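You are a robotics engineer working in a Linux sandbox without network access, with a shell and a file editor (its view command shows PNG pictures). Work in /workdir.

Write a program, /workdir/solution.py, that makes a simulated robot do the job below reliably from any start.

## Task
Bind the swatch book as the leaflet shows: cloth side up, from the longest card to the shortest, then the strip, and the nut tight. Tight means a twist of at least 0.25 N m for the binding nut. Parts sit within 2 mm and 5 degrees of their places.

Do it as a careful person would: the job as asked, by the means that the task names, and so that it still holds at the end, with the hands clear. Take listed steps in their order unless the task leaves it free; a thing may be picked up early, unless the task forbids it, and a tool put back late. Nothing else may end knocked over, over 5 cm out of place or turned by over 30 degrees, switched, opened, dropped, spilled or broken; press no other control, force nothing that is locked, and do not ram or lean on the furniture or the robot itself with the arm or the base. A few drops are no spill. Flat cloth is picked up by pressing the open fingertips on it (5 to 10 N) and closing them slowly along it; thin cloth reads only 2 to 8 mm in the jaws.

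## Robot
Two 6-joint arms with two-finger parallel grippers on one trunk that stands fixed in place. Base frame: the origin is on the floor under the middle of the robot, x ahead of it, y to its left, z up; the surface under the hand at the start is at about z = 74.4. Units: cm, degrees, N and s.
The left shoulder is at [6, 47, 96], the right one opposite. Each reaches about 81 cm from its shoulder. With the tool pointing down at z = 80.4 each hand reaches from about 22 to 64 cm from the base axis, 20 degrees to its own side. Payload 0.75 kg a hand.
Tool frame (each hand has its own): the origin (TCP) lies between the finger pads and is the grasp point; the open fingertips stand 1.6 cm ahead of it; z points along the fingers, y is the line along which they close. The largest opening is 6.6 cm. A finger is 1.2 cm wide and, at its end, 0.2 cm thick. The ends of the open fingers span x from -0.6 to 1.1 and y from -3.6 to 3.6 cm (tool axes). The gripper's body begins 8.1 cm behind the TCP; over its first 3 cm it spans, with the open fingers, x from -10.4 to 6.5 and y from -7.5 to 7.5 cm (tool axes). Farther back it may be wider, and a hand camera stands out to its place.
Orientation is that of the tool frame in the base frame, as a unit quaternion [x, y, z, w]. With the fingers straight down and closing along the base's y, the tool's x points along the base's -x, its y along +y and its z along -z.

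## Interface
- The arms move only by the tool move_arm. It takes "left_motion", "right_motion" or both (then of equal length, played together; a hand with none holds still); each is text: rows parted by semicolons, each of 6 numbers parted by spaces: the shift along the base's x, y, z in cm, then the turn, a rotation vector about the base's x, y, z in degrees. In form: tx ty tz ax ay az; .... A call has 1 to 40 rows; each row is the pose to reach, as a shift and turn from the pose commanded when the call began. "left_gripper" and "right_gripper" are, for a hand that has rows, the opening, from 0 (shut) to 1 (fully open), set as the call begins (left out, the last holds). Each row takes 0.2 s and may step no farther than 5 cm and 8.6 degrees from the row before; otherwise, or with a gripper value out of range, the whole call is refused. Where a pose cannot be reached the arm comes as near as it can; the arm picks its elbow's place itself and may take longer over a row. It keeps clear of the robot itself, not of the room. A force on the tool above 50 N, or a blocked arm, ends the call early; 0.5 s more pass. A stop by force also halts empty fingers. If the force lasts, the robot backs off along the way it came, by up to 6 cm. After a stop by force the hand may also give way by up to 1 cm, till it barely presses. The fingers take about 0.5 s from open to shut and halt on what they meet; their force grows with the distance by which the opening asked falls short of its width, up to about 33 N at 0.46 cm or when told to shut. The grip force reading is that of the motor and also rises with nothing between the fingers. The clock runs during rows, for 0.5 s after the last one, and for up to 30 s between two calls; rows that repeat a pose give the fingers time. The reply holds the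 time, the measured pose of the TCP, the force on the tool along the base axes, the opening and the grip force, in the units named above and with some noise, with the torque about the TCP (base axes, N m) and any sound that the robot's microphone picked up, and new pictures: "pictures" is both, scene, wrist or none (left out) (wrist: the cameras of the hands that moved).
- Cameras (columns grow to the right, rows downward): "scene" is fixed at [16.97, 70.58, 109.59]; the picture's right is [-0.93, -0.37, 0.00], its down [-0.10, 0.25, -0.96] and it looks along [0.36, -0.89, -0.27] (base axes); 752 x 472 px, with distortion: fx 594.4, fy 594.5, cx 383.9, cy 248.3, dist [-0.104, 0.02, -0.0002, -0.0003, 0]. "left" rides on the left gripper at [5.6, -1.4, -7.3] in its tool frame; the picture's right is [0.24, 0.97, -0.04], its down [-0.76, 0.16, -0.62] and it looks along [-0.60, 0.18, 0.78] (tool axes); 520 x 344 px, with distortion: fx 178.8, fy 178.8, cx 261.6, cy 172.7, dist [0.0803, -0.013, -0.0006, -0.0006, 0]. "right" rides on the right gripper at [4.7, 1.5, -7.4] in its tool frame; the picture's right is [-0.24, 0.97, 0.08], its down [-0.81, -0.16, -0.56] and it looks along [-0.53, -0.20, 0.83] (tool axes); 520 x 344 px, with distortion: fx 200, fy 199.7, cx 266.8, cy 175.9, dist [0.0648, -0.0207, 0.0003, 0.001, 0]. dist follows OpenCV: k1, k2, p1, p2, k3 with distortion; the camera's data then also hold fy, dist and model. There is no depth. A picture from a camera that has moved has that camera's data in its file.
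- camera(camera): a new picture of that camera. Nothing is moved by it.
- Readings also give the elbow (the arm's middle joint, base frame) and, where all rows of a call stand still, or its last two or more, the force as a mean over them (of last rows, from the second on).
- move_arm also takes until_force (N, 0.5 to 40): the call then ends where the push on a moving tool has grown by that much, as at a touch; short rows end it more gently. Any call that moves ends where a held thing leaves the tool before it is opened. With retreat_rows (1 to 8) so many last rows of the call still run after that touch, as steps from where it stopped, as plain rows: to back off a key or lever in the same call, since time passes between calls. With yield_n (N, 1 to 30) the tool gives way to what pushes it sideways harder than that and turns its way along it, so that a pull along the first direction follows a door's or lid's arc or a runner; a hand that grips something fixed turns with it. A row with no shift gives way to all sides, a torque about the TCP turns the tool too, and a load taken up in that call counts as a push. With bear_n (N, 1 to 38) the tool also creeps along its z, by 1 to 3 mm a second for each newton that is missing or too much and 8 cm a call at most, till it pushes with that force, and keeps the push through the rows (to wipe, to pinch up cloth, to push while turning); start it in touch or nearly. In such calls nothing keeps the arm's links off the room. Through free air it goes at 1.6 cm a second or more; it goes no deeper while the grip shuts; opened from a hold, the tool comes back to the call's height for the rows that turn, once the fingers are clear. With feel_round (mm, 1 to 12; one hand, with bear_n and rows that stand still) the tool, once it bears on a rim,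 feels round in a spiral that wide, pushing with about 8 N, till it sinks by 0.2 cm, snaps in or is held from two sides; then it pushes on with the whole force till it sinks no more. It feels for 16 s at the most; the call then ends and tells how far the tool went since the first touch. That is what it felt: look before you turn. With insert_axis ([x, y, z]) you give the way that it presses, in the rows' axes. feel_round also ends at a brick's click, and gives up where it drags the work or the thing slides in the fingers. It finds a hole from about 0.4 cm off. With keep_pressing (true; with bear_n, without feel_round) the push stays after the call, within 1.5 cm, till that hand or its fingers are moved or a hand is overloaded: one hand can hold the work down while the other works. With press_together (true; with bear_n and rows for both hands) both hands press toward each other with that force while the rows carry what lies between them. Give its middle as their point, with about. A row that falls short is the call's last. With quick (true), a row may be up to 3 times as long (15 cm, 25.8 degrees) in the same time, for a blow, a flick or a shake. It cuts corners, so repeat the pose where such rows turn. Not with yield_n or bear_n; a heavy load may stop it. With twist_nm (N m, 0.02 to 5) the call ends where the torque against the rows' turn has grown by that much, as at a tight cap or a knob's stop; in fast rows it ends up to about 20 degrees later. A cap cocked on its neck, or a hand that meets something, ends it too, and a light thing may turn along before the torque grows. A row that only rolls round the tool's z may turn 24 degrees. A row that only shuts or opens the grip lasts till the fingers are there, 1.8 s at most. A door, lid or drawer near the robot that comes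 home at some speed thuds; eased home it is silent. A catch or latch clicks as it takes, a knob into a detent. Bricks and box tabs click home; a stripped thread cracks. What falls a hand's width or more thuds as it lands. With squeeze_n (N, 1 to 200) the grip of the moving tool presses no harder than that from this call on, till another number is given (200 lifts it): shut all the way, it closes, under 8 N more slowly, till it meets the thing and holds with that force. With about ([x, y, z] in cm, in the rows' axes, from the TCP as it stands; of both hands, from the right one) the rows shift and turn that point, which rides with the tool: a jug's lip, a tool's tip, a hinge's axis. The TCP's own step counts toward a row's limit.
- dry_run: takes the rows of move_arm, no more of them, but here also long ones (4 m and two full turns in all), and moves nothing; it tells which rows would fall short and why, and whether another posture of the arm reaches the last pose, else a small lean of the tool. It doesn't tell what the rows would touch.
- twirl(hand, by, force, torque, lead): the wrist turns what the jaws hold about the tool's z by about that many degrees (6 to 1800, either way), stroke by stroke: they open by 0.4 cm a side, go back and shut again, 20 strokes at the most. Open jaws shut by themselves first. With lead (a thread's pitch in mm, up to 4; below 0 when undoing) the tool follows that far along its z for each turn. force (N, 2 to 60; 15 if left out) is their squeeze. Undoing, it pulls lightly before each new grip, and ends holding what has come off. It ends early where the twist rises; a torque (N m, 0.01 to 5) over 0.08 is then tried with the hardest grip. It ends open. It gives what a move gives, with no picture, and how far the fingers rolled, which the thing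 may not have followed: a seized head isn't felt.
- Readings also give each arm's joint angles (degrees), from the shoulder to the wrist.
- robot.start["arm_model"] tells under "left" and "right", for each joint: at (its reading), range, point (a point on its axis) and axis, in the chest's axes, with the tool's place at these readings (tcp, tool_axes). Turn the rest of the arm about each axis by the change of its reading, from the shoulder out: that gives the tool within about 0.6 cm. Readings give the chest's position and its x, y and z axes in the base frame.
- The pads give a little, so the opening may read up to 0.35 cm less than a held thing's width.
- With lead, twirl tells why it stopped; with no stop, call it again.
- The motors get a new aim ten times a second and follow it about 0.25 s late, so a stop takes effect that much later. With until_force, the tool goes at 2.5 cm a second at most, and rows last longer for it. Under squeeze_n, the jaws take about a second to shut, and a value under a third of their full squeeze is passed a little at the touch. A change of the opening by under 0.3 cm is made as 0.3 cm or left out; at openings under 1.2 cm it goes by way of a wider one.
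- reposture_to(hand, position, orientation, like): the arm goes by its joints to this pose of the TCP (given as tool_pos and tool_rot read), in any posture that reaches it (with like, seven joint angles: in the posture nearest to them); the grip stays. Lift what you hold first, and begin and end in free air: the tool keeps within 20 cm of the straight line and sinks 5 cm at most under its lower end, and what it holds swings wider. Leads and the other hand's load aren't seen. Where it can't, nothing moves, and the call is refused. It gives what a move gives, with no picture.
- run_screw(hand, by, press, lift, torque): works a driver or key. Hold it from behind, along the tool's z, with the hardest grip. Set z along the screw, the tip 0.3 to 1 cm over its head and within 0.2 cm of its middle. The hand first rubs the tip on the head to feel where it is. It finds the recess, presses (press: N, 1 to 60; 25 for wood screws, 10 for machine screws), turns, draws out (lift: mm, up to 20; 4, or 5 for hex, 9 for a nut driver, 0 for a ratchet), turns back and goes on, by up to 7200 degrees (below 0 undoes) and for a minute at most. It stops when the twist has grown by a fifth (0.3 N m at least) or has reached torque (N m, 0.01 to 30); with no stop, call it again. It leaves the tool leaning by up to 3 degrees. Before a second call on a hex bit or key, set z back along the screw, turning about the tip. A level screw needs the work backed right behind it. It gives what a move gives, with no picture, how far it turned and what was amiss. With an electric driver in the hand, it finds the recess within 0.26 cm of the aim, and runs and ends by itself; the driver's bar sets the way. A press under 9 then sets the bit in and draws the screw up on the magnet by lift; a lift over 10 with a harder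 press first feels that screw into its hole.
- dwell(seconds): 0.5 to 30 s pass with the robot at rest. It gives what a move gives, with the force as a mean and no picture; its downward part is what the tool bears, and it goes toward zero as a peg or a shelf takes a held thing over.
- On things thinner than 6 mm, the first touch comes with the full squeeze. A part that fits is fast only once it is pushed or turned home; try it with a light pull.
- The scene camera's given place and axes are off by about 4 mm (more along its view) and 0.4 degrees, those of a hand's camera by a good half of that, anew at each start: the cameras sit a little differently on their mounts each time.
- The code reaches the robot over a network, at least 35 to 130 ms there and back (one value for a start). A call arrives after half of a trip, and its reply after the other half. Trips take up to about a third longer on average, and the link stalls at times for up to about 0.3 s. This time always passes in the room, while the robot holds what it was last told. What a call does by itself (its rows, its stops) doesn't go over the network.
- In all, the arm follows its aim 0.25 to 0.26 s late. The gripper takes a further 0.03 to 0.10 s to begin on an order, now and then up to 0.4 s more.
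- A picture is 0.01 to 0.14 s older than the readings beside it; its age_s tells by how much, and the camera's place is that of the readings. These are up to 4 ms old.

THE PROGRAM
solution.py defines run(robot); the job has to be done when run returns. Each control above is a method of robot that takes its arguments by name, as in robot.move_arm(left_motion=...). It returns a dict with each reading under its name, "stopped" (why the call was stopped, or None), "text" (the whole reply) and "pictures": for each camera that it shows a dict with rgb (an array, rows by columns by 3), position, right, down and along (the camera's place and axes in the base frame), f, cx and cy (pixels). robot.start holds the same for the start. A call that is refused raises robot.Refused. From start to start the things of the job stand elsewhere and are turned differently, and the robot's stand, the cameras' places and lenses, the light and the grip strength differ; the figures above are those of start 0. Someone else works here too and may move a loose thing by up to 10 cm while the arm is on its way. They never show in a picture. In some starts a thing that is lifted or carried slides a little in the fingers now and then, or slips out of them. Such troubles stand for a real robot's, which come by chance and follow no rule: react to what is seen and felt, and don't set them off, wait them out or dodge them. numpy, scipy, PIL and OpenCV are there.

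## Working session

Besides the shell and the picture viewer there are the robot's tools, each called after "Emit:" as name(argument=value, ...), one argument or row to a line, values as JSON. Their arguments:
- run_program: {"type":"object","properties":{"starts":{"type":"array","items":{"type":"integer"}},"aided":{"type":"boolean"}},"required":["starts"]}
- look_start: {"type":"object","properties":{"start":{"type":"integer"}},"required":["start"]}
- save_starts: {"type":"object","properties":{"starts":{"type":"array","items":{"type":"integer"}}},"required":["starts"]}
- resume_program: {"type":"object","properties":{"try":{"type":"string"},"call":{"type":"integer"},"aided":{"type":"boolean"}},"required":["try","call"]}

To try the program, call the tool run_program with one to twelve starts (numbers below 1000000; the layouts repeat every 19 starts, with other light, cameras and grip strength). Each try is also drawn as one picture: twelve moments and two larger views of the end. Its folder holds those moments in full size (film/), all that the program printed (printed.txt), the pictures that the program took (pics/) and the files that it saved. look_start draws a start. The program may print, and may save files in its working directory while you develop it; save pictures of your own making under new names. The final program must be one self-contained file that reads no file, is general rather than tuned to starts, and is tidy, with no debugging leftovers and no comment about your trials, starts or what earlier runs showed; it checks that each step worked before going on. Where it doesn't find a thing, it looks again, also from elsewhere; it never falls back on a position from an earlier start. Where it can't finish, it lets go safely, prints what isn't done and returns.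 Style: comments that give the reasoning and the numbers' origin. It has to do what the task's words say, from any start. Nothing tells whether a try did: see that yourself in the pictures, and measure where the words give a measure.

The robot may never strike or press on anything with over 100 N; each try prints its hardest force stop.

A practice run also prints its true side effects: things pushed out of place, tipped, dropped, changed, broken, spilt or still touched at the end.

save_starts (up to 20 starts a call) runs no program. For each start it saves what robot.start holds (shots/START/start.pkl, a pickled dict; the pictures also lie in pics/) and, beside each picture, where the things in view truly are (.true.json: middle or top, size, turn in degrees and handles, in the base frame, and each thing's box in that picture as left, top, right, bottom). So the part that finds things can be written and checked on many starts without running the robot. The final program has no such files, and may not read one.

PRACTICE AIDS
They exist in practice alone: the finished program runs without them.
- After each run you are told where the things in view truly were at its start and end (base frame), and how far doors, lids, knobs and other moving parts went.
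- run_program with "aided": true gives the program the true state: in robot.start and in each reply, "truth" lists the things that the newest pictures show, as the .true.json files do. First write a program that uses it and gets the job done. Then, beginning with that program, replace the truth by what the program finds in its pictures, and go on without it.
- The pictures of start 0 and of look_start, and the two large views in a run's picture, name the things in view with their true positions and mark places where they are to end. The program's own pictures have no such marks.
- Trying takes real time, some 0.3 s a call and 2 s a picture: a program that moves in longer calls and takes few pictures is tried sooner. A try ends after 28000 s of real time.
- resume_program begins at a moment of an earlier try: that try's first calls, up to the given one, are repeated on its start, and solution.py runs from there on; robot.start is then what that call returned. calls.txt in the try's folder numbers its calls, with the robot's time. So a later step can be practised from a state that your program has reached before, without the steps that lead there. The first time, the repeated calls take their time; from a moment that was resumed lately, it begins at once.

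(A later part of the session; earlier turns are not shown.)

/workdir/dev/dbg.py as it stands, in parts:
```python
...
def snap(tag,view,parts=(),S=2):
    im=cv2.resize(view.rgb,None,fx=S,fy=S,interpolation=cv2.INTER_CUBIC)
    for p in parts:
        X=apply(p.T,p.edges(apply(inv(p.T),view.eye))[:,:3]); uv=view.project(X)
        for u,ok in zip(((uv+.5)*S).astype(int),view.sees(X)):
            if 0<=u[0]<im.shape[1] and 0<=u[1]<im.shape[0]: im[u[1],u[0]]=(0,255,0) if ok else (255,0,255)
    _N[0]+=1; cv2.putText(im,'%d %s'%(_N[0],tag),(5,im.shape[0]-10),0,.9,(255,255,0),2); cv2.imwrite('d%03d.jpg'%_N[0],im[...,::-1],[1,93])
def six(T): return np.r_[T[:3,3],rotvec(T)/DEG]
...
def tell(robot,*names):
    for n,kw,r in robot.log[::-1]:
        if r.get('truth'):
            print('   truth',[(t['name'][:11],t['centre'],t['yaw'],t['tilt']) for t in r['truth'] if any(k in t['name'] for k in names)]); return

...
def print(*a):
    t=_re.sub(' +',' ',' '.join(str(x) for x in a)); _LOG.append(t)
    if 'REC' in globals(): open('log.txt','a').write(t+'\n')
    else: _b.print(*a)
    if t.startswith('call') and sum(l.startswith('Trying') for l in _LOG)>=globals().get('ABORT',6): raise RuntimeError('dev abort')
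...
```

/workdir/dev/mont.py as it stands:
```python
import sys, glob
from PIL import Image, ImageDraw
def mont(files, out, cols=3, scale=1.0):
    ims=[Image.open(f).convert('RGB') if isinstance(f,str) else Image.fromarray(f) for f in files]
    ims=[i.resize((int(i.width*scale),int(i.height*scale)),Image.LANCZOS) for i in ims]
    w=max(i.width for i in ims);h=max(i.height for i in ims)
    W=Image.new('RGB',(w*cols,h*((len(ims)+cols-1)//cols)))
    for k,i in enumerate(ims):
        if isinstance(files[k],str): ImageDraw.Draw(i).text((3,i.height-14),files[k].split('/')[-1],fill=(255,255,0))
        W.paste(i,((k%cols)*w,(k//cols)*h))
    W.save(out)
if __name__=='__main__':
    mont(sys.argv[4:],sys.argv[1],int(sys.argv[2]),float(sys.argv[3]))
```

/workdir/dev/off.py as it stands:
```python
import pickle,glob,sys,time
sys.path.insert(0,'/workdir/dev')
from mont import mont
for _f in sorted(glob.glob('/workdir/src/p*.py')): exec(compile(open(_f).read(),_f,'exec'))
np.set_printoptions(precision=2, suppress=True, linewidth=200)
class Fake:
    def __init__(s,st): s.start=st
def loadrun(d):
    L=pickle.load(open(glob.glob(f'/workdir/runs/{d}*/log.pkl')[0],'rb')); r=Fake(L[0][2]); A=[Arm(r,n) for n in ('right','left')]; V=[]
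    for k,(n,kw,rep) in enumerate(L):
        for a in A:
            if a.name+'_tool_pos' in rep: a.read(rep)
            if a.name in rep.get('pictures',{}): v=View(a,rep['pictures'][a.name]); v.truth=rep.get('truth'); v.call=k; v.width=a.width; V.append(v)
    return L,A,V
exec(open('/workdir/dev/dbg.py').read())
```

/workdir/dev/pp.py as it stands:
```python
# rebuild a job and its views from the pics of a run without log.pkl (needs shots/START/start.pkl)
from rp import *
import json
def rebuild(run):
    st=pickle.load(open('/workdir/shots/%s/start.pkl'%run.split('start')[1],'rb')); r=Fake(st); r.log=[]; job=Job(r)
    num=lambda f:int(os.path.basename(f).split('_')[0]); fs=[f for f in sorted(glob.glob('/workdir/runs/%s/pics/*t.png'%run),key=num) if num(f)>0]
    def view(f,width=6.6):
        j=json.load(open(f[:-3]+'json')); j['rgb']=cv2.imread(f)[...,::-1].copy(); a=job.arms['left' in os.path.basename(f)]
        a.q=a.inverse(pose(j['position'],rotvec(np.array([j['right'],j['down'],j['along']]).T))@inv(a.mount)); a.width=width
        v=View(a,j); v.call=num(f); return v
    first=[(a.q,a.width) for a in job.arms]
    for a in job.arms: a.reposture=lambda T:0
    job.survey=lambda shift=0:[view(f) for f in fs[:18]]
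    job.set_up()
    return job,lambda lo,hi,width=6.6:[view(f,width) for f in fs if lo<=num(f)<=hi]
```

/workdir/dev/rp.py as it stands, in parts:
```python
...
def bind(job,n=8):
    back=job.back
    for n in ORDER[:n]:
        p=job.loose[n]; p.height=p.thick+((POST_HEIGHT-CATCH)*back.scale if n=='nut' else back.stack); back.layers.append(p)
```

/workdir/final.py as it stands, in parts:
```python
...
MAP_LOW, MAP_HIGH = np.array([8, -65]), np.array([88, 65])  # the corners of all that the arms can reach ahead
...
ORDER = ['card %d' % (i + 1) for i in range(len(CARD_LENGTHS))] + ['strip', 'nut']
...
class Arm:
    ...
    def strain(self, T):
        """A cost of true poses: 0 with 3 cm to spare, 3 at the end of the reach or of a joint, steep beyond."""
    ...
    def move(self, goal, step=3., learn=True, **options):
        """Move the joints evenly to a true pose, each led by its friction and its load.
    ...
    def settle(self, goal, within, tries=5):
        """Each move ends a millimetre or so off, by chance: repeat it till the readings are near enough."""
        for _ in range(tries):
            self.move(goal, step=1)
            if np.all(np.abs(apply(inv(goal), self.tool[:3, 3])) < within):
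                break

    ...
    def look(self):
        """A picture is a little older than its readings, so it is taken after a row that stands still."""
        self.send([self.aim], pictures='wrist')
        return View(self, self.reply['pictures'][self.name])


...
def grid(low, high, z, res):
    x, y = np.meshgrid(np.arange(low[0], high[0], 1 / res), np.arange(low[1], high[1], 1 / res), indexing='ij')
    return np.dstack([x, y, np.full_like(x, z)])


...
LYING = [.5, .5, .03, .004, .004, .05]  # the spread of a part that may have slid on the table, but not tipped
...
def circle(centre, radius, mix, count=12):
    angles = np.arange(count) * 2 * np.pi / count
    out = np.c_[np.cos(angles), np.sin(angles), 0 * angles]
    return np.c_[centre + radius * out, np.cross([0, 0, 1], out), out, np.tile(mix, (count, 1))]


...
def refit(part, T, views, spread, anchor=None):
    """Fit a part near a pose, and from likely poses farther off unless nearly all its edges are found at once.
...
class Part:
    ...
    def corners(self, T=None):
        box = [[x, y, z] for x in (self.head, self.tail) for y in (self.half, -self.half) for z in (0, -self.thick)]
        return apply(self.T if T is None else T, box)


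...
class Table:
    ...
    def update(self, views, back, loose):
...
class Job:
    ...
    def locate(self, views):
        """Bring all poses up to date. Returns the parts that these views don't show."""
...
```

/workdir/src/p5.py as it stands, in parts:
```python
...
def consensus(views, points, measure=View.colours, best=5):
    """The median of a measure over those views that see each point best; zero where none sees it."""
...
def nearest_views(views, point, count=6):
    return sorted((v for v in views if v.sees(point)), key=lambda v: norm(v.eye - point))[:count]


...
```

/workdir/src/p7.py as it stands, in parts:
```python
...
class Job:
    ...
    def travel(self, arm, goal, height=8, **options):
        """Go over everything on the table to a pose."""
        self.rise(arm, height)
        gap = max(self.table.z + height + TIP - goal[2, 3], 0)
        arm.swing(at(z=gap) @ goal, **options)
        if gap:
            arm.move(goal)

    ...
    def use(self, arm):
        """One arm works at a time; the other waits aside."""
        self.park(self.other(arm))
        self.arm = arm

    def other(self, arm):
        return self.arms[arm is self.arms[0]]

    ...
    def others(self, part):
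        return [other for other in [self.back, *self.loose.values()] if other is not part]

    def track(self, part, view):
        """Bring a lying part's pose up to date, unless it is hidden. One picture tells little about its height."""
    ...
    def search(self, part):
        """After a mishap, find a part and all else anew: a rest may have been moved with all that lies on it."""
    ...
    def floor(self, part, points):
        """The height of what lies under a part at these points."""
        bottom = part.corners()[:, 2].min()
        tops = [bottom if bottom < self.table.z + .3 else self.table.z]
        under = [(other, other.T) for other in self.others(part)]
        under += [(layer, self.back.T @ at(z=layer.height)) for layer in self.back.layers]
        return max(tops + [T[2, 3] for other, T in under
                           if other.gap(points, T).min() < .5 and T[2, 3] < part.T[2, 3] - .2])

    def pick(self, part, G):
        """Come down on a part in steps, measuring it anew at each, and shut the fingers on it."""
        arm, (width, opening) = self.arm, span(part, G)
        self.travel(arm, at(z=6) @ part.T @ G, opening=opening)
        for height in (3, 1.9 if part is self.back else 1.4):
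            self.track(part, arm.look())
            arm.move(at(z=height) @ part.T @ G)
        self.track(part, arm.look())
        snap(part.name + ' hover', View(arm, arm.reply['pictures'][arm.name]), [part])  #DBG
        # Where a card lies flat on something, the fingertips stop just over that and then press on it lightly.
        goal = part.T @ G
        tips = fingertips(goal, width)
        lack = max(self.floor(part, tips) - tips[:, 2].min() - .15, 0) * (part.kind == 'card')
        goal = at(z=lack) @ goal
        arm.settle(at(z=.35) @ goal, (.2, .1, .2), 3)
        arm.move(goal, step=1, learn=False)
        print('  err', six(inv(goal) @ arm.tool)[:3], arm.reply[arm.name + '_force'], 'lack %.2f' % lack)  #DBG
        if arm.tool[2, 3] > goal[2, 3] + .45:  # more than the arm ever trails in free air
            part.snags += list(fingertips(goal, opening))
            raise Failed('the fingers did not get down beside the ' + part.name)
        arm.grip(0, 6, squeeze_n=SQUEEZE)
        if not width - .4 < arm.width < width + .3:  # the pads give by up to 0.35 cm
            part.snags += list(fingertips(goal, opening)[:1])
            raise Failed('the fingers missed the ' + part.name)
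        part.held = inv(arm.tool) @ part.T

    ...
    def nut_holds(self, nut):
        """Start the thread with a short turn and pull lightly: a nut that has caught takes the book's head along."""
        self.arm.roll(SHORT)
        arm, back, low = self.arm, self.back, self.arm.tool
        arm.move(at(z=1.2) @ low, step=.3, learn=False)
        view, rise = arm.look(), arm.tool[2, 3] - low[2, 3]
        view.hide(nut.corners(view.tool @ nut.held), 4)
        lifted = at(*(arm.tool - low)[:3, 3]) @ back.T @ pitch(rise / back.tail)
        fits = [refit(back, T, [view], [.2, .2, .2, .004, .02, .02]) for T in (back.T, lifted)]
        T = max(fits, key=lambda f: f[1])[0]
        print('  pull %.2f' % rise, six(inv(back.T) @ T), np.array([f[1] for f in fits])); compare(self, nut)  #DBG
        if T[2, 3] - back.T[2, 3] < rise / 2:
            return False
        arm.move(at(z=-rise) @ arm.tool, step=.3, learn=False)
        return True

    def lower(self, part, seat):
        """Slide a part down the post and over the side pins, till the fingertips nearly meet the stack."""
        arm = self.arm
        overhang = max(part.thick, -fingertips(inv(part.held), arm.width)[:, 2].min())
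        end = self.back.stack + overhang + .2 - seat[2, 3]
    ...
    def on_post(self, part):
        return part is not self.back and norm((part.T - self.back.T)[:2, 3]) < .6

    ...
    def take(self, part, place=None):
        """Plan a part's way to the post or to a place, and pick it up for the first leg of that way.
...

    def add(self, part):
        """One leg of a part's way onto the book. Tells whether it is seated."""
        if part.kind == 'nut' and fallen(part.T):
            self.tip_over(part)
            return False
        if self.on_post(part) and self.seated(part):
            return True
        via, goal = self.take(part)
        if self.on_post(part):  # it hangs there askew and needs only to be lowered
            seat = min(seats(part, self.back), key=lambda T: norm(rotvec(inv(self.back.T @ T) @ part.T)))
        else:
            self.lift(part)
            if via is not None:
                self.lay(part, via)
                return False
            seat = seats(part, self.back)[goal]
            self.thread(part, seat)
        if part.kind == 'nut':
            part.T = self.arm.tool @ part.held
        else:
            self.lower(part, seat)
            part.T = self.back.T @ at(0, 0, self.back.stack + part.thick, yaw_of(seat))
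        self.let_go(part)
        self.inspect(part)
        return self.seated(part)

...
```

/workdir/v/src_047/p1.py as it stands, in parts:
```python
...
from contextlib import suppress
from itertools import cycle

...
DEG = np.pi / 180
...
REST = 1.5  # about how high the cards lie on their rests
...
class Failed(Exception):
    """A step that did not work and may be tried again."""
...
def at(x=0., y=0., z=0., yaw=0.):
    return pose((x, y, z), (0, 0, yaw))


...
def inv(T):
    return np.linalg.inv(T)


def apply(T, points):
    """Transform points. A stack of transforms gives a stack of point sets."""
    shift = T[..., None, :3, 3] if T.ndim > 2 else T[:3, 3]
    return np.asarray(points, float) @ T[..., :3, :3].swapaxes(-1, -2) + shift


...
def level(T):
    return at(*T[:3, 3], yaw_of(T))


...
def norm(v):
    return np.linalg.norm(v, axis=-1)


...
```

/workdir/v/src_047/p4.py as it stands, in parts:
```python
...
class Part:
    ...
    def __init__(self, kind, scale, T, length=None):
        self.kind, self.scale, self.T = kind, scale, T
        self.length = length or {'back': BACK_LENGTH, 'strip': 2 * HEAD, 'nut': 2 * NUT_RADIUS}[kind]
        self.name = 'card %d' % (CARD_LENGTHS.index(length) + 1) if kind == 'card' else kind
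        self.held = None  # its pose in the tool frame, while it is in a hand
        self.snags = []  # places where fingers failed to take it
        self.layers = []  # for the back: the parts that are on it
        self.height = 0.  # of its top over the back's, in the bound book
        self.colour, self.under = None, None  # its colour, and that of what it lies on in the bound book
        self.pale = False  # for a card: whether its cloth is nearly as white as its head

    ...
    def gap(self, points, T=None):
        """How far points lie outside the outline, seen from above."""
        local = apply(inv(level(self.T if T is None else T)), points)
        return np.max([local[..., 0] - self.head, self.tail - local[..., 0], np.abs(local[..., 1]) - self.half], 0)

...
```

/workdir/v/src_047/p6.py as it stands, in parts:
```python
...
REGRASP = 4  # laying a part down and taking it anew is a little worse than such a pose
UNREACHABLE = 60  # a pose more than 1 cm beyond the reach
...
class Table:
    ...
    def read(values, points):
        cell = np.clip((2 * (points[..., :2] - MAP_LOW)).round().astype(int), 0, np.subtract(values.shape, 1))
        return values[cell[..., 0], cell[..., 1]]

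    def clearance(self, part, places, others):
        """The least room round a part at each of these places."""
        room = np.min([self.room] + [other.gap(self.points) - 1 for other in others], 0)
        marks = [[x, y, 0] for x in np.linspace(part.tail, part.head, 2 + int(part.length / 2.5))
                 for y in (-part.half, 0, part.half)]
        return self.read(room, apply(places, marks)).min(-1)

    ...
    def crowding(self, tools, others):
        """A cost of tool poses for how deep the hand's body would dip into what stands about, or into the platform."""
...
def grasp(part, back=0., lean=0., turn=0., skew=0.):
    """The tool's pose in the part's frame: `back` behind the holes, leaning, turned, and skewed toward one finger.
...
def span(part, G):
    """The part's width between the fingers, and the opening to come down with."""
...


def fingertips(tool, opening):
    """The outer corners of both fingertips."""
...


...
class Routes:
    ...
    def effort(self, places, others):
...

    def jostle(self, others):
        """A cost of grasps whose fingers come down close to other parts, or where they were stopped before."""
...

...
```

View /workdir/v/a.png

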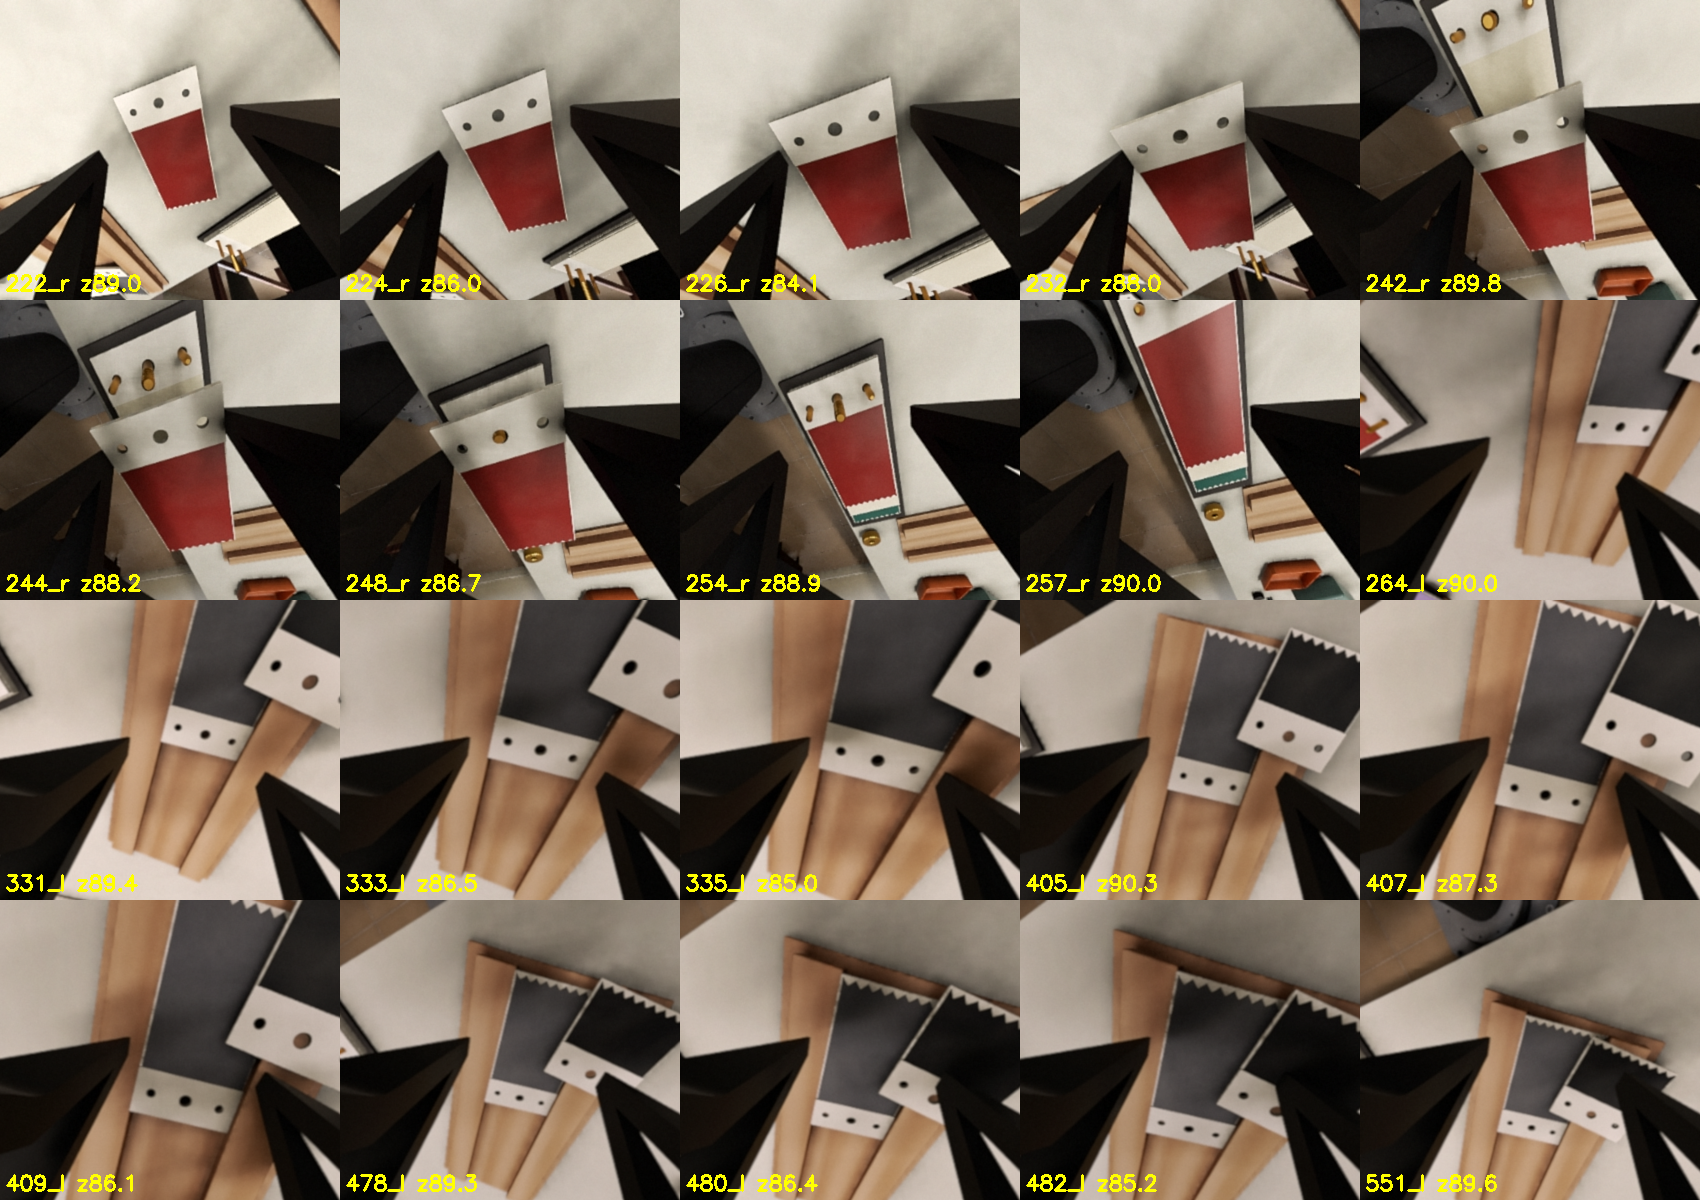

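```bash
cd /workdir; sed -n '/^def grasp/,/^def ending_costs/p' src/p6.py; grep -n "SKEW\|^REST\|^REGRASP\|^UNREACH" src/p1.py src/p6.py | head
```

```text
def grasp(part, back=0., lean=0., turn=0., skew=0.):
    """The tool's pose in the part's frame: `back` behind the holes, leaning, turned, and skewed toward one finger.

    The back is taken by its post, above the pins, and the others by their edges. The fingertips reach `bite` past the
    middle of what they hold: with strip and nut so little that they stay off the table, also when leaning.
    """
    if part.kind == 'back':
        height, bite = (POST_HEIGHT - .9) * part.scale, .8
    elif part.kind == 'card':
        height, bite = -part.thick / 2, .55
    elif part.kind == 'nut':
        height, bite = -NUT_MIDDLE * part.scale, .55 - .5 * abs(np.sin(lean))
    else:
        height, bite = -part.thick / 2, part.thick / 2 - .1 - .5 * abs(np.sin(lean))
    bite += part.half * abs(np.sin(skew)) / 2  # half of what the higher finger loses
    return (at(-back, 0, height, turn) @ pose(turn=(skew, 0, 0)) @ pitch(lean) @ FLIP
            @ at(-PAD / 2 if part.kind == 'nut' else -PAD, 0, bite - TIP))


def span(part, G):
    """The part's width between the fingers, and the opening to come down with."""
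    if part.kind == 'back':
        return POST_WIDTH * part.scale, 1.9
    width = 2 * (part.half if abs(G[1, 1]) > .7 else part.head)
    return width, min(width + 1.3, OPENING)


def fingertips(tool, opening):
    """The outer corners of both fingertips."""
    return apply(tool, [[x, side * (opening / 2 + .3), TIP] for x in (-.25, .8) for side in (1, -1)])


def tightness(room):
    """A cost of having less than 2 cm of room. The maps draw things up to 0.6 cm too large, so that much may lack."""
    return np.where(room > -.6, np.maximum(2 - room, 0) ** 2, np.inf)


class Routes:
    """All ways to bring a part somewhere, directly or by laying it on the table and taking it anew.

    Costs are arrays by (place, arm, grasp).
    """

    def __init__(self, part, others, arms, table, skews=(0,)):
        self.part, self.arms, self.table = part, arms, table
        backs = np.linspace(.3, -part.tail - 1, int(part.length / 2.4) + 1) if part.kind == 'card' else [0]
        turns = {'card': (0, 180), 'strip': (0, 90, 180, 270), 'nut': range(0, 360, 30),
                 'back': (0, 60, 90, 120, 180, 240, 270, 300)}[part.kind]
        leans = {'back': np.arange(-42, 43, 7), 'nut': NUT_LEANS}.get(part.kind, np.arange(-42, 43, 6))
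        back, lean, turn, skew = np.reshape(np.meshgrid(backs, leans, turns, skews), (4, -1))
        self.grasps = np.array([grasp(part, *g) for g in zip(back, lean * DEG, turn * DEG, skew * DEG)])
        own = (lean / 20) ** 2 + (skew / 4) ** 2  # an upright grasp is the surest
        # On the bare table a leaning finger gets only a corner on a card's edge, and a skewed hand misses one edge.
        flat = (lean / 5) ** 2 * (part.kind == 'card') + skew ** 2
        # A card is threaded held at its holes, with the camera ahead of it. The nut is put on upright.
        barred = {'card': (back > 1) | (turn > 0), 'nut': lean != 0}.get(part.kind, False) | (skew != 0)
        # From a leaning hand the book is seen at a glancing angle, or not at all.
        self.final = np.where(barred, np.inf, (lean / 12) ** 2 * (part.kind != 'back'))
        self.first = self.effort(part.T[None], others)[0] + own + self.jostle(others)
        if part.T[2, 3] < table.z + 1.2:
            self.first += flat
        self.places = table.places(part, [other for other in others if other.kind != 'back'])
        self.laying = self.effort(self.places, others)
        detour = norm(self.places[:, :3, 3] - part.T[:3, 3]) / 30
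        self.taking = self.laying + own + flat + REGRASP + detour[:, None, None]

    def effort(self, places, others):
        costs = []
        for some in np.array_split(places, len(places) // 200 + 1):  # in batches, to spare memory
            tools = some[:, None] @ self.grasps
            crowding = self.table.crowding(tools, others)
            costs.append(np.stack([arm.strain(tools) + crowding for arm in self.arms], 1))
        return np.concatenate(costs)

    def jostle(self, others):
        """A cost of grasps whose fingers come down close to other parts, or where they were stopped before."""
        tips = np.array([fingertips(self.part.T @ G, span(self.part, G)[1]) for G in self.grasps])
        gaps = [other.gap(tips) for other in others] + [norm(tips - point) - .6 for point in self.part.snags]
        return 3 * np.clip(.6 - np.array(gaps), 0, 1.5).max(-1).sum(0)

    def best(self, ending, others):
        """The cheapest route, given the costs of ending by (goal, arm, grasp).

        Returns its cost and its first leg: the arm, the grasp, and the place on the table or else the goal's number.
        """
        room = tightness(self.table.clearance(self.part, self.places, others))
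        # Work backward from the end, through up to two stops.
        ahead = direct = ending.min(0) + self.final
        for _ in range(2):
            via = self.laying + (room + (self.taking + ahead).min((1, 2)))[:, None, None]
            ahead = np.minimum(direct, via.min(0))
        a, g = np.unravel_index((self.first + ahead).argmin(), ahead.shape)
        place = self.places[via[:, a, g].argmin()] if ahead[a, g] < direct[a, g] else None
        return (self.first + ahead)[a, g], self.arms[a], self.grasps[g], place, ending[:, a, g].argmin()


def righting(nut, others, arms, table):
    """Plan a quarter turn for a nut that lies on its top or its rim. Arrays are by the grasp's (lean, turn).

    Taken with the hand leaning 40 degrees one way and laid down leaning the other way, it tips onto the next face.
    Where the hand can't lean so far, it first brings the nut to where it can.
    Returns the arm, the grasp, the tool's upright pose at the new place, and the nut's pose there.
    """
    upright = copy.copy(nut)
    upright.T = faces(nut, nut.T)[0]
    routes = Routes(upright, others, arms, table)
    tools = routes.grasps.reshape(len(NUT_LEANS), -1, 4, 4)
    grasps = inv(nut.T) @ upright.T @ tools
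    laid = tools[::-1] @ inv(grasps)
    quarters = tilt_of(laid) / (90 * DEG)
    face = quarters.round().astype(int)
    # The fingers must close on the wheel's rim, and the nut must be let go nearly flat on a face.
    ahead = np.where((np.abs(grasps[..., 2, 1]) < .25) & (np.abs(quarters - face) < .2), 3 * REGRASP * quarters, np.inf)
    # It may roll, so it gets twice the usual room. The hand sweeps wide, so it stays near the low rests.
    room = (tightness(table.clearance(nut, routes.places, others) / 2)
            + table.read(table.gaps, routes.places[:, :3, 3]) / 2)
    places = routes.taking.reshape(-1, len(arms), *face.shape).max(2) + room[:, None, None]
    costs = routes.first.reshape(-1, *face.shape) + places.min(0)[:, None] + ahead
    a, lean, turn = np.unravel_index(costs.argmin(), costs.shape)
    middles = np.array([THICK['nut'] - NUT_MIDDLE, NUT_RADIUS, NUT_MIDDLE]) * nut.scale  # over the table, by face
    place = at(z=middles[face[lean, turn]] - middles[0]) @ routes.places[places[:, a, turn].argmin()]
    print('righting %.1f' % costs.min(), arms[a].name, lean, turn, '%.2f' % quarters[lean, turn], six(place))  #DBG
    return arms[a], grasps[lean, turn], place @ tools[len(tools) // 2, turn], place @ laid[lean, turn]


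def seats(part, back):
    """The part's poses at the tip of the post, in the back's frame."""
    count = {'card': 1, 'strip': 2, 'nut': 12}[part.kind]
    return np.array([at(0, 0, POST_HEIGHT * back.scale + part.thick, 2 * np.pi * i / count) for i in range(count)])


def holds(back, places, helper, turner, table):
    """Poses of the shut fingertips on the tail of the longest card, and their costs by (place, pose).

    The hand leans away from the nut. It stands a little to that side of the tail which the nut's turning draws away.
    """
    options = np.array([at(-14.5 * back.scale, .3 - 1.5 * np.sin(yaw), THICK['card'], yaw) @ pitch(-lean * DEG)
                        @ at(yaw=turn) @ FLIP @ at(-PAD, 0, -TIP)
                        for yaw in np.arange(-105, 106, 15) * DEG for lean in (15, 25, 33) for turn in (0, np.pi)])
    tools = places[:, None] @ options
    # Seen from above, the two forearms stay 20 cm apart where they can; 15 is what wrists and hands need.
    shares = np.array([[.7], [.85], [1]])
    mine = helper.shoulder + shares * helper.wrist(tools)[:, :, None]
    other = turner.shoulder + shares * (places[:, None, None, :3, 3] - turner.shoulder)
    apart = norm((mine[:, :, None] - other[:, :, :, None])[..., :2]).min((2, 3))
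    sweep = norm(apply(options, HAND)[..., :2]).min(1) - RAIL
    room = np.minimum(apart / 2 - 8, sweep - 1.3)
    return options, helper.strain(tools) + table.crowding(tools, []) + tightness(room) + .2 * np.maximum(5 - room, 0)


def upright_strain(arm, places):
    return arm.strain(places[:, None] @ np.array([at(z=3, yaw=yaw) @ FLIP for yaw in (0, np.pi)])).min(1)


def screwing_cost(back, places, turner, helper, table):
    """Costs of tightening the nut at these places of the book."""
    cramp = 3 * np.maximum(PLATFORM[0] + RAIL - places[:, 0, 3], 0)
    return upright_strain(turner, places) + cramp + holds(back, places, helper, turner, table)[1].min(1)


def ending_costs(routes, back):
src/p1.py:41:REST = 1.5  # about how high the cards lie on their rests
src/p6.py:6:REGRASP = 4  # laying a part down and taking it anew is a little worse than such a pose
src/p6.py:7:UNREACHABLE = 60  # a pose more than 1 cm beyond the reach
src/p6.py:9:SKEW = 8  # degrees of sideways lean: they add up to 3 cm of reach, and the lower finger just clears a card's rest
```

```bash
cd /workdir; cp -r src v/src_050; sed -n '1,/^def grasp/p' src/p6.py; sed -n '/    def strain/,/^# ----/p' src/p2.py | grep -v '#DBG$'
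```

```text
# ---------------------------------------------------------------------------------------------------------------------
# Planning. Costs are on the scale of Arm.strain, where 3 is a pose at the very end of the reach.

REGRASP = 4  # laying a part down and taking it anew is a little worse than such a pose
UNREACHABLE = 60  # a pose more than 1 cm beyond the reach
NUT_LEANS = np.arange(-40, 41, 10)  # degrees; at 40 the hand's body is still 1 cm over the table
SKEW = 8  # degrees of sideways lean: they add up to 3 cm of reach, and the lower finger just clears a card's rest


def distances(mask):
    """For each cell of a map with 2 cells per cm, the distance to the nearest cell outside the mask."""
    return cv2.distanceTransform(mask.astype(np.uint8), cv2.DIST_L2, 5) / 2


class Table:
    """Maps, 2 cells per cm, of the room on the table and of how high things may stand."""

    def __init__(self, views, back, loose):
        self.z = back.T[2, 3] - back.thick
        self.points = grid(MAP_LOW, MAP_HIGH, self.z, 2)
        self.gaps = np.full(self.points.shape[:2], np.inf)  # to where any loose part lies or lay
        self.update(views, back, loose)

    def update(self, views, back, loose):
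        def measure(view, points):
            colours = view.colours(points)
            return np.dstack([unevenness(colours), np.ptp(np.log(colours + 15), axis=-1), colours.mean(-1)])

        x = self.points[:, 0, 0]
        gaps = self.gaps = np.min([self.gaps] + [part.gap(self.points) for part in loose], 0)
        edge, tint, light = np.moveaxis(consensus(views, self.points, measure), -1, 0)
        # Bare table is plain and grey, in light or shadow, and there is some under the back.
        bare = (edge < .14) & (tint < .18) & (np.abs(light / TABLE_GREY - 1) < .5)
        for part in loose:
            bare &= part.gap(self.points) > 0
        bare |= back.gap(self.points) < 1.2
        # Blank paper looks like table. The leaflets stand beyond the parts, behind their own lower edge.
        far = x > x[(gaps < 3).any(1)].max()
        bare[far] = np.minimum.accumulate(bare[far])
        # Grey floor looks like it too, so only patches with 50 square cm near the parts count.
        count, patch = cv2.connectedComponents(bare.astype(np.uint8), connectivity=4)
        bare &= (np.bincount(patch[gaps < 9], minlength=count) > 200)[patch]
        self.room = distances(bare) - distances(~bare)
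        # Unknown things may rise as steeply as a leaflet. The rests are low, and before the table is nothing.
        self.heights = np.where(gaps < 4, 2., np.minimum(3 - 2 * self.room, gaps - 2))
        self.heights[bare | ~np.maximum.accumulate(bare)] = 0

    @staticmethod
    def read(values, points):
        cell = np.clip((2 * (points[..., :2] - MAP_LOW)).round().astype(int), 0, np.subtract(values.shape, 1))
        return values[cell[..., 0], cell[..., 1]]

    def clearance(self, part, places, others):
        """The least room round a part at each of these places."""
        room = np.min([self.room] + [other.gap(self.points) - 1 for other in others], 0)
        marks = [[x, y, 0] for x in np.linspace(part.tail, part.head, 2 + int(part.length / 2.5))
                 for y in (-part.half, 0, part.half)]
        return self.read(room, apply(places, marks)).min(-1)

    def places(self, part, others):
        """Poses in which the part can lie on the table: the roomiest of each block of 3 cm, 3 cm and 3 turns."""
        step = 6 if part.kind in ('card', 'back') else 10
        shifts = grid((20, -54), (65, 54), self.z + part.thick, 1).reshape(15, 3, 36, 3, 3).swapaxes(1, 2)
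        found = []
        for yaws in np.arange(0, 360, step).reshape(-1, 3):
            T = np.tile([at(yaw=yaw * DEG) for yaw in yaws], (15 * 36, 9, 1, 1, 1))
            T[..., :3, 3] = shifts.reshape(-1, 9, 1, 3)
            T = T.reshape(-1, 27, 4, 4)
            room = self.clearance(part, T, others)
            found.append(T[np.arange(len(T)), room.argmax(1)][room.max(1) > -.6])
        return np.concatenate(found)

    def crowding(self, tools, others):
        """A cost of tool poses for how deep the hand's body would dip into what stands about, or into the platform."""
        heights = self.heights.copy()
        for back in (part for part in others if part.kind == 'back'):
            heights[back.gap(self.points) < .5] = 2
            heights[norm(self.points - back.T[:3, 3]) < 3] = back.thick + POST_HEIGHT * back.scale
        body = apply(tools, HAND)
        dip = np.maximum(self.z + self.read(heights, body) + .5 - body[..., 2], 0).max(-1)
        return 3 * dip + 30 * np.maximum((PLATFORM - body[..., ::2]).min(-1), 0).max(-1)


def grasp(part, back=0., lean=0., turn=0., skew=0.):
    def strain(self, T):
        """A cost of true poses: 0 with 3 cm to spare, 3 at the end of the reach or of a joint, steep beyond."""
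        reach = (self.upper + self.fore) * np.cos(self.least_bend / 2)
        spare = reach - norm(self.wrist(T) - self.errors[9:])
        q = self.joints_for(T)
        degrees_per_cm = [3, 1.2, 3, 3, 3, 4]
        play = np.minimum(q - self.limits[:, 0], self.limits[:, 1] - q) / DEG / degrees_per_cm
        spare = np.minimum(spare, play.min(-1) - 1)
        return np.maximum(3 - spare, 0) ** 2 / 3 + 50 * np.maximum(-spare, 0)

    def read(self, reply):
        self.reply = reply
        self.reading = pose(reply[self.name + '_tool_pos'],
                            Rotation.from_quat(reply[self.name + '_tool_rot']).as_rotvec())
        # The pose is given more finely than the joints' angles are.
        self.q = self.inverse(self.reading)
        self.width = reply[self.name + '_gripper_width']

    def sag(self, q):
        """The lead that shoulder and elbow need to carry the arm: 1.35 degrees at a lever of 55 cm, and 0.5."""
        lever = self.upper * np.sin(q[1] + self.crank) + self.fore * np.sin(q[1] + q[2])
        return np.array([0, -1.35 * lever / 55, -.5, 0, 0, 0]) * DEG + self.drift

    def reposture(self, T):
        """Go by the joints to a pose as read. After it the arm's aim is known exactly."""
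        self.read(self.robot.reposture_to(hand=self.name, position=T[:3, 3].tolist(),
                                          orientation=Rotation.from_matrix(T[:3, :3]).as_quat().tolist()))
        self.aim = T

    def send(self, aims, opening=None, **options):
        """One call of move_arm, through these aims. A stop, as when the load slips out, fails the step."""
        rows = [np.r_[T[:3, 3] - self.aim[:3, 3], rotvec(T @ inv(self.aim)) / DEG] for T in aims]
        options[self.name + '_motion'] = '; '.join(' '.join('%.4f' % v for v in row) for row in rows)
        if opening is not None:
            options[self.name + '_gripper'] = float(np.clip(opening / OPENING, 0, 1))
        self.read(self.robot.move_arm(**options))
        self.aim = aims[-1]
        if self.reply['stopped']:
            self.aim = self.forward(self.q + self.sag(self.q))
            raise Failed(self.reply['stopped'])

    def move(self, goal, step=3., learn=True, **options):
        """Move the joints evenly to a true pose, each led by its friction and its load.

        `step` is the most that a row may shift. With `learn`, for free air only, the miss improves the leads.
        """
        end = np.clip(self.joints_for(goal), self.limits[:, 0] + DEG, self.limits[:, 1] - DEG)
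        start, way = self.q, end - self.q
        sense = np.clip(way / (.08 * DEG), -1, 1)
        lead = sense * self.friction
        # A row may step 5 cm and 8.6 degrees at most. The last one is short, so that the arm doesn't overshoot.
        marks = [self.forward(start + way * s) for s in np.linspace(0, 1, 9)]
        count = 8 * max(max(norm(b[:3, 3] - a[:3, 3]) / step, norm(rotvec(b @ inv(a))) / (8 * DEG))
                        for a, b in zip(marks, marks[1:]))
        shares = np.linspace(0, 1, int(count) + 2)
        if count > 1:
            shares = np.r_[shares[:-1], 1 - .3 * shares[1], 1]
        aims = [self.forward(q + lead + self.sag(q)) for q in start + shares[:, None] * way]
        slack = aims[0][:3, 3] - self.aim[:3, 3]
        aims[:0] = [at(*slack * s) @ self.aim for s in np.linspace(0, 1, int(norm(slack) / 4) + 2)[1:-1]]
        for i in range(0, len(aims), 20):
            self.send(aims[i:i + 20], **options)
        if learn:
            miss = np.clip(end - self.q, -.5 * DEG, .5 * DEG)
            self.drift += .15 * miss
            self.friction = np.clip(self.friction + .05 * miss * sense, .6 * self.FRICTION, 1.5 * self.FRICTION)

    def settle(self, goal, within, tries=5):
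        """Each move ends a millimetre or so off, by chance: repeat it till the readings are near enough."""
        for _ in range(tries):
            self.move(goal, step=1)
            if np.all(np.abs(apply(inv(goal), self.tool[:3, 3])) < within):
                break

    def relax(self):
        """Take back the lead, so that friction holds every joint against the aim's noise."""
        self.send([self.forward(self.q + self.sag(self.q))])

    def swing(self, goal, **options):
        """A long move. It goes by stages, so that the hand turns about the vertical and its load stays level."""
        start, way, tool = self.q, self.joints_for(goal) - self.q, self.tool
        turn = way[0] - way[5]
        turn += wrap(yaw_of(goal @ inv(tool)) - turn)
        lean = rotvec(inv(at(yaw=turn) @ tool) @ goal)
        for s in np.linspace(0, 1, int(np.abs(way).max() / (50 * DEG)) + 2)[1:-1]:
            T = at(yaw=s * turn) @ tool @ pose(turn=s * lean)
            T[:3, 3] += self.wrist(self.true_pose(start + s * way)) - self.wrist(T)
            T[2, 3] = max(T[2, 3], min(tool[2, 3], goal[2, 3]))  # a hand that straightens on the way would dip
            self.move(T, **options)
        self.move(goal, **options)

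    def roll(self, angle):
        """Turn the hand about its own axis, in rows of under 24 degrees. Returns the torque about that axis."""
        self.send([self.aim @ at(yaw=a) for a in np.linspace(0, angle, int(abs(angle) / (23 * DEG)) + 2)[1:]])
        return abs(self.reply[self.name + '_wrist_torque'] @ self.reading[:3, 2])

    def grip(self, opening, rows=3, **options):
        """Set the opening (None keeps it) and stand still for some rows of 0.2 s."""
        self.send([self.aim] * rows, opening, **options)

    def look(self):
        """A picture is a little older than its readings, so it is taken after a row that stands still."""
        self.send([self.aim], pictures='wrist')
        return View(self, self.reply['pictures'][self.name])
```

```bash
cd /workdir && python3 - <<'E'
def sub(p,old,new):
    s=open(p).read(); assert s.count(old)==1,(p,old,s.count(old)); open(p,'w').write(s.replace(old,new))
sub('src/p4.py',"self.snags = []  # places where fingers failed to take it","self.snags = []  # for each failure to take it, the places where the fingers were")
sub('src/p6.py','''        gaps = [other.gap(tips) for other in others] + [norm(tips - point) - .6 for point in self.part.snags]
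        return 3 * np.clip(.6 - np.array(gaps), 0, 1.5).max(-1).sum(0)
''','''XXX''')
s=open('src/p6.py').read()
a=s.index('    def jostle(self'); b=s.index('XXX')+3
s=s[:a]+s[b+1:]
open('src/p6.py','w').write(s)
sub('src/p6.py','''        self.first = self.effort(part.T[None], others)[0] + own + self.jostle(others)
''','''        tips = np.array([fingertips(part.T @ G, span(part, G)[1]) for G in self.grasps])
        self.first = self.effort(part.T[None], others)[0] + own + jostle(part, tips, others)
        if part.snags:  # something is in the way, so open table is the likeliest place to get down
            self.first += np.clip(-2 * table.read(table.room, tips).min(-1), 0, 2 * REGRASP)
''')
sub('src/p6.py','''class Routes:
''','''def jostle(part, tips, others):
    """A cost of fingertips that come down close to other parts, or where they were stopped before."""
    gaps = [other.gap(tips) for other in others] + [norm(tips - point) - .6 for snag in part.snags for point in snag]
    return 3 * np.clip(.6 - np.array(gaps), 0, 1.5).max(-1).sum(0)


class Routes:
''')
sub('src/p6.py','''def seats(part, back):
''','''def way_out(card, others, arms, table):
    """Plan a push along a card's length to open table.

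    Returns the arm, the tool's pose with the shut fingertips on the ground behind the card, and the way to push.
    """
    flat, lengths, plans = level(card.T), np.arange(2, 30), []  # a rest is under 30 cm long
    for sense, rear, front in ((1, card.tail, card.head), (-1, card.head, card.tail)):
        behind = rear - 1.4 * sense  # half a finger's width, and room for it to lean
        places = flat @ np.array([at(sense * length) for length in lengths])
        path = np.r_[[apply(flat, [behind, 0, 0])], apply(places, [front, 0, 0])]
        room = table.read(table.room, path)
        # The way ends at another part, and where it would leave open table again.
        barred = np.any([other.gap(path) < .5 for other in others], 0) | (room < 0) & (np.maximum.accumulate(room) > 0)
        costs = (lengths / 10 + UNREACHABLE * np.maximum.accumulate(barred)[1:] + 2 * np.maximum(2 - room[1:], 0)
                 + np.maximum(-table.clearance(card, places, others), 0))
        ground = apply(card.T, [[rear, y, -card.thick] for y in (card.half, -card.half)])[:, 2].min()
        for lean, turn in product(range(-36, 37, 12), (0, np.pi)):
            start = flat @ grasp(card, -behind, lean * DEG, turn)
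            start = at(z=ground - fingertips(start, 0)[:, 2].min()) @ start
            tools = np.r_[[start], places @ inv(flat) @ start]
            own = costs + (lean / 20) ** 2 + jostle(card, fingertips(start, 0), others)
            for arm in arms:
                total = own + np.maximum.accumulate(arm.strain(tools) + table.crowding(tools, others))[1:]
                plans.append((total.min(), arm, start, (places[total.argmin()] - flat)[:3, 3]))
    print('way out', [(round(p[0], 1), p[1].name, p[3].round()) for p in sorted(plans, key=lambda p: p[0])[:2]])  #DBG
    return min(plans, key=lambda plan: plan[0])[1:]


def seats(part, back):
''')
sub('src/p1.py','from itertools import cycle','from itertools import cycle, product')
sub('src/p7.py',"part.snags += list(fingertips(goal, opening))\n","part.snags.append(fingertips(goal, opening))\n")
sub('src/p7.py',"part.snags += list(fingertips(goal, opening)[:1])\n","part.snags.append(fingertips(goal, opening)[:1])\n")
sub('src/p7.py','''    def add(self, part):
''','''    def slide_out(self, card):
        """Push a card to where the fingers have room, as from between a rest's rails, and see how it lies then."""
        arm, start, way = way_out(card, self.others(card), self.arms, self.table)
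        card.snags.append(fingertips(start, 0))
        self.use(arm)
        self.travel(arm, at(z=4) @ start, opening=0)
        self.track(card, arm.look())
        arm.settle(at(z=REST) @ start, (.2, .2, .2), 3)
        arm.move(at(z=-.3) @ start, step=.5, learn=False)
        ground = (arm.tool - start)[2, 3]
        print('  ground %.2f' % ground, arm.reply[arm.name + '_force'], six(start)); snap('push', arm.look(), [card])  #DBG
        if ground > .45:
            raise Failed('the fingers did not get down behind the ' + card.name)
        # The fingertips go 1 mm over the ground, lest they drag the rest along. Short moves keep them level.
        for share in np.linspace(0, 1, int(norm(way) / 3) + 2):
            arm.move(at(*share * way[:2], ground + .1) @ start, step=.7, learn=False)
            print('  slide %.2f' % ((arm.tool - start)[2, 3] - ground), arm.reply[arm.name + '_force']); snap('push', arm.look())  #DBG
        card.T = at(*way) @ card.T
        self.search(card)
        tell(self.robot, 'swatch', 'card rest')  #DBG

    def add(self, part):
''')
sub('src/p7.py','''            return True
        via, goal = self.take(part)
''','''            return True
        if part.kind == 'card' and len(part.snags) % 3 == 2 and not self.on_post(part):  # after two failed grasps
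            self.slide_out(part)
            return False
        via, goal = self.take(part)
''')
sub('src/p7.py',"tops = [bottom if bottom < self.table.z + .3 else self.table.z]","tops = [bottom if bottom < self.table.z + .8 else self.table.z]  # a rest's board is 0.5 cm thick")
E
sh dev/final.sh; sh dev/mk.sh; sed -n '/def effort/,/def best/p' src/p6.py; grep -n -A5 "^def apply" src/p1.py; cat dev/x2.py; cat dev/rec.py
```

```text
undefined set() unused {'_'}
1925 final.py
    def effort(self, places, others):
        costs = []
        for some in np.array_split(places, len(places) // 200 + 1):  # in batches, to spare memory
            tools = some[:, None] @ self.grasps
            crowding = self.table.crowding(tools, others)
            costs.append(np.stack([arm.strain(tools) + crowding for arm in self.arms], 1))
        return np.concatenate(costs)

    def best(self, ending, others):
101:def apply(T, points):
102-    """Transform points. A stack of transforms gives a stack of point sets."""
103-    shift = T[..., None, :3, 3] if T.ndim > 2 else T[:3, 3]
104-    return np.asarray(points, float) @ T[..., :3, :3].swapaxes(-1, -2) + shift
105-
106-
_righting = righting
def _wrong(nut, others, arms, table):
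    F = at(z=-2 * NUT_MIDDLE * nut.scale) @ pitch(np.pi)
    fake = copy.copy(nut); fake.T = nut.T @ F
    arm, G, over, T = _righting(fake, others, arms, table)
    T = T @ inv(F)
    face = round(tilt_of(T) / (90 * DEG))
    T = at(z=table.z + (.86, 1.22, .54)[face] * nut.scale - apply(T, [0, 0, -.54 * nut.scale])[2]) @ T
    return arm, F @ G, over, T
_add = Job.add; _S = [True]
def _add2(self, part):
    global righting
    if part.kind == 'nut':
        print('NUT tilt %d' % (tilt_of(part.T) / DEG)); tell(self.robot, 'binding nut')
        if _S[0] and tilt_of(part.T) < 150 * DEG:
            print('Stopped: harness'); righting = _wrong; self.tip_over(part); return False
        _S[0] = False; righting = _righting
    return _add(self, part)
Job.add = _add2
# ---- dev recorder (not part of the final program)
import pickle as _pk
class Rec:
    def __init__(s, robot):
        s._r = robot; s.log = [('start', {}, robot.start)]; s.start = robot.start; s.Refused = robot.Refused
    def __getattr__(s, name):
        f = getattr(s._r, name)
        def g(**kw):
            r = f(**kw)
            s.log.append((name, kw, r))
            return r
        return g
    def save(s):
        with open('log.pkl', 'wb') as fh: _pk.dump(s.log, fh)
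_run0 = run
def run(robot):
    rec = Rec(robot)
    globals()['REC'] = rec
    try:
        _run0(rec)
    except Exception:
        import traceback; _b.print(traceback.format_exc()[-600:])
    finally:
        verdict(rec)
        if any(l.startswith(('Trying', 'Stopped')) for l in _LOG): rec.save()
```

Emit:
save_starts(
  starts=[100,103],
)

```text
shots/100: start.pkl, pics/000_scene.true.json, pics/000_right.true.json, pics/000_left.true.json
shots/103: start.pkl, pics/000_scene.true.json, pics/000_right.true.json, pics/000_left.true.json
```

```bash
cd /workdir/dev; cat > a80.py <<'E'
from pp import *
import off
off.snap=lambda *a:None
job,views=rebuild('050_start100')
back=job.back; bind(job,3)
for n in ORDER[:3]: job.loose.pop(n)
back.T=at(33.2,-11.3,back.T[2,3],84*DEG)@at(7.3*back.scale)
V=views(274,325); back.T=refit(back,back.T,nearest_views(V,back.T[:3,3],4),LYING)[0]
print([p.name for p in job.locate(V)]); job.table.update(V,back,job.others(back))
c=job.loose['card 4']; print(six(c.T),job.table.z,c.corners()[:,2]-job.table.z)
t0=time.time(); arm,start,way=way_out(c,job.others(c),job.arms,job.table); print(arm.name,six(start),way,time.time()-t0)
P=grid(MAP_LOW,MAP_HIGH,job.table.z,8); im=np.clip(consensus(V,P),0,255).astype(np.uint8)
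im[job.table.read(job.table.room,P)<0,0]=255
px=lambda X:((X[...,:2]-MAP_LOW)*8)[...,::-1].astype(np.int32)
for T,col in ((c.T,(0,255,0)),(at(*way)@c.T,(0,0,255))): cv2.polylines(im,[px(c.corners(T)[[0,2,6,4]])],True,col,1)
cv2.circle(im,tuple(map(int,px(fingertips(start,0).mean(0)))),4,(0,255,0),-1)
cv2.imwrite('/workdir/v/a.png',im[::-1,::-1,::-1])
E
python3 a80.py
```

```text
back [(0.17, np.float64(1.063))]
search card 4 [ 45.51  11.16  75.74 -10.03   3.44 -39.15] 0.78
[]
[ 45.51  11.16  75.74 -10.03   3.44 -39.15] 74.42029264469203 [0.79 0.48 1.86 1.55 0.77 0.45 1.84 1.53]Traceback (most recent call last):
  File "/workdir/dev/a80.py", line 11, in <module>
    t0=time.time(); arm,start,way=way_out(c,job.others(c),job.arms,job.table); print(arm.name,six(start),way,time.time()-t0)
                                  ~~~~~~~^^^^^^^^^^^^^^^^^^^^^^^^^^^^^^^^^^^^
  File "/workdir/src/p6.py", line 223, in way_out
    path = np.r_[[apply(flat, [behind, 0, 0])], apply(places, [front, 0, 0])]
           ~~~~~^^^^^^^^^^^^^^^^^^^^^^^^^^^^^^^^^^^^^^^^^^^^^^^^^^^^^^^^^^^^^
    res = self.concatenate(tuple(objs), axis=axis)
ValueError: all the input arrays must have same number of dimensions, but the array at index 0 has 2 dimension(s) and the array at index 1 has 3 dimension(s)
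```

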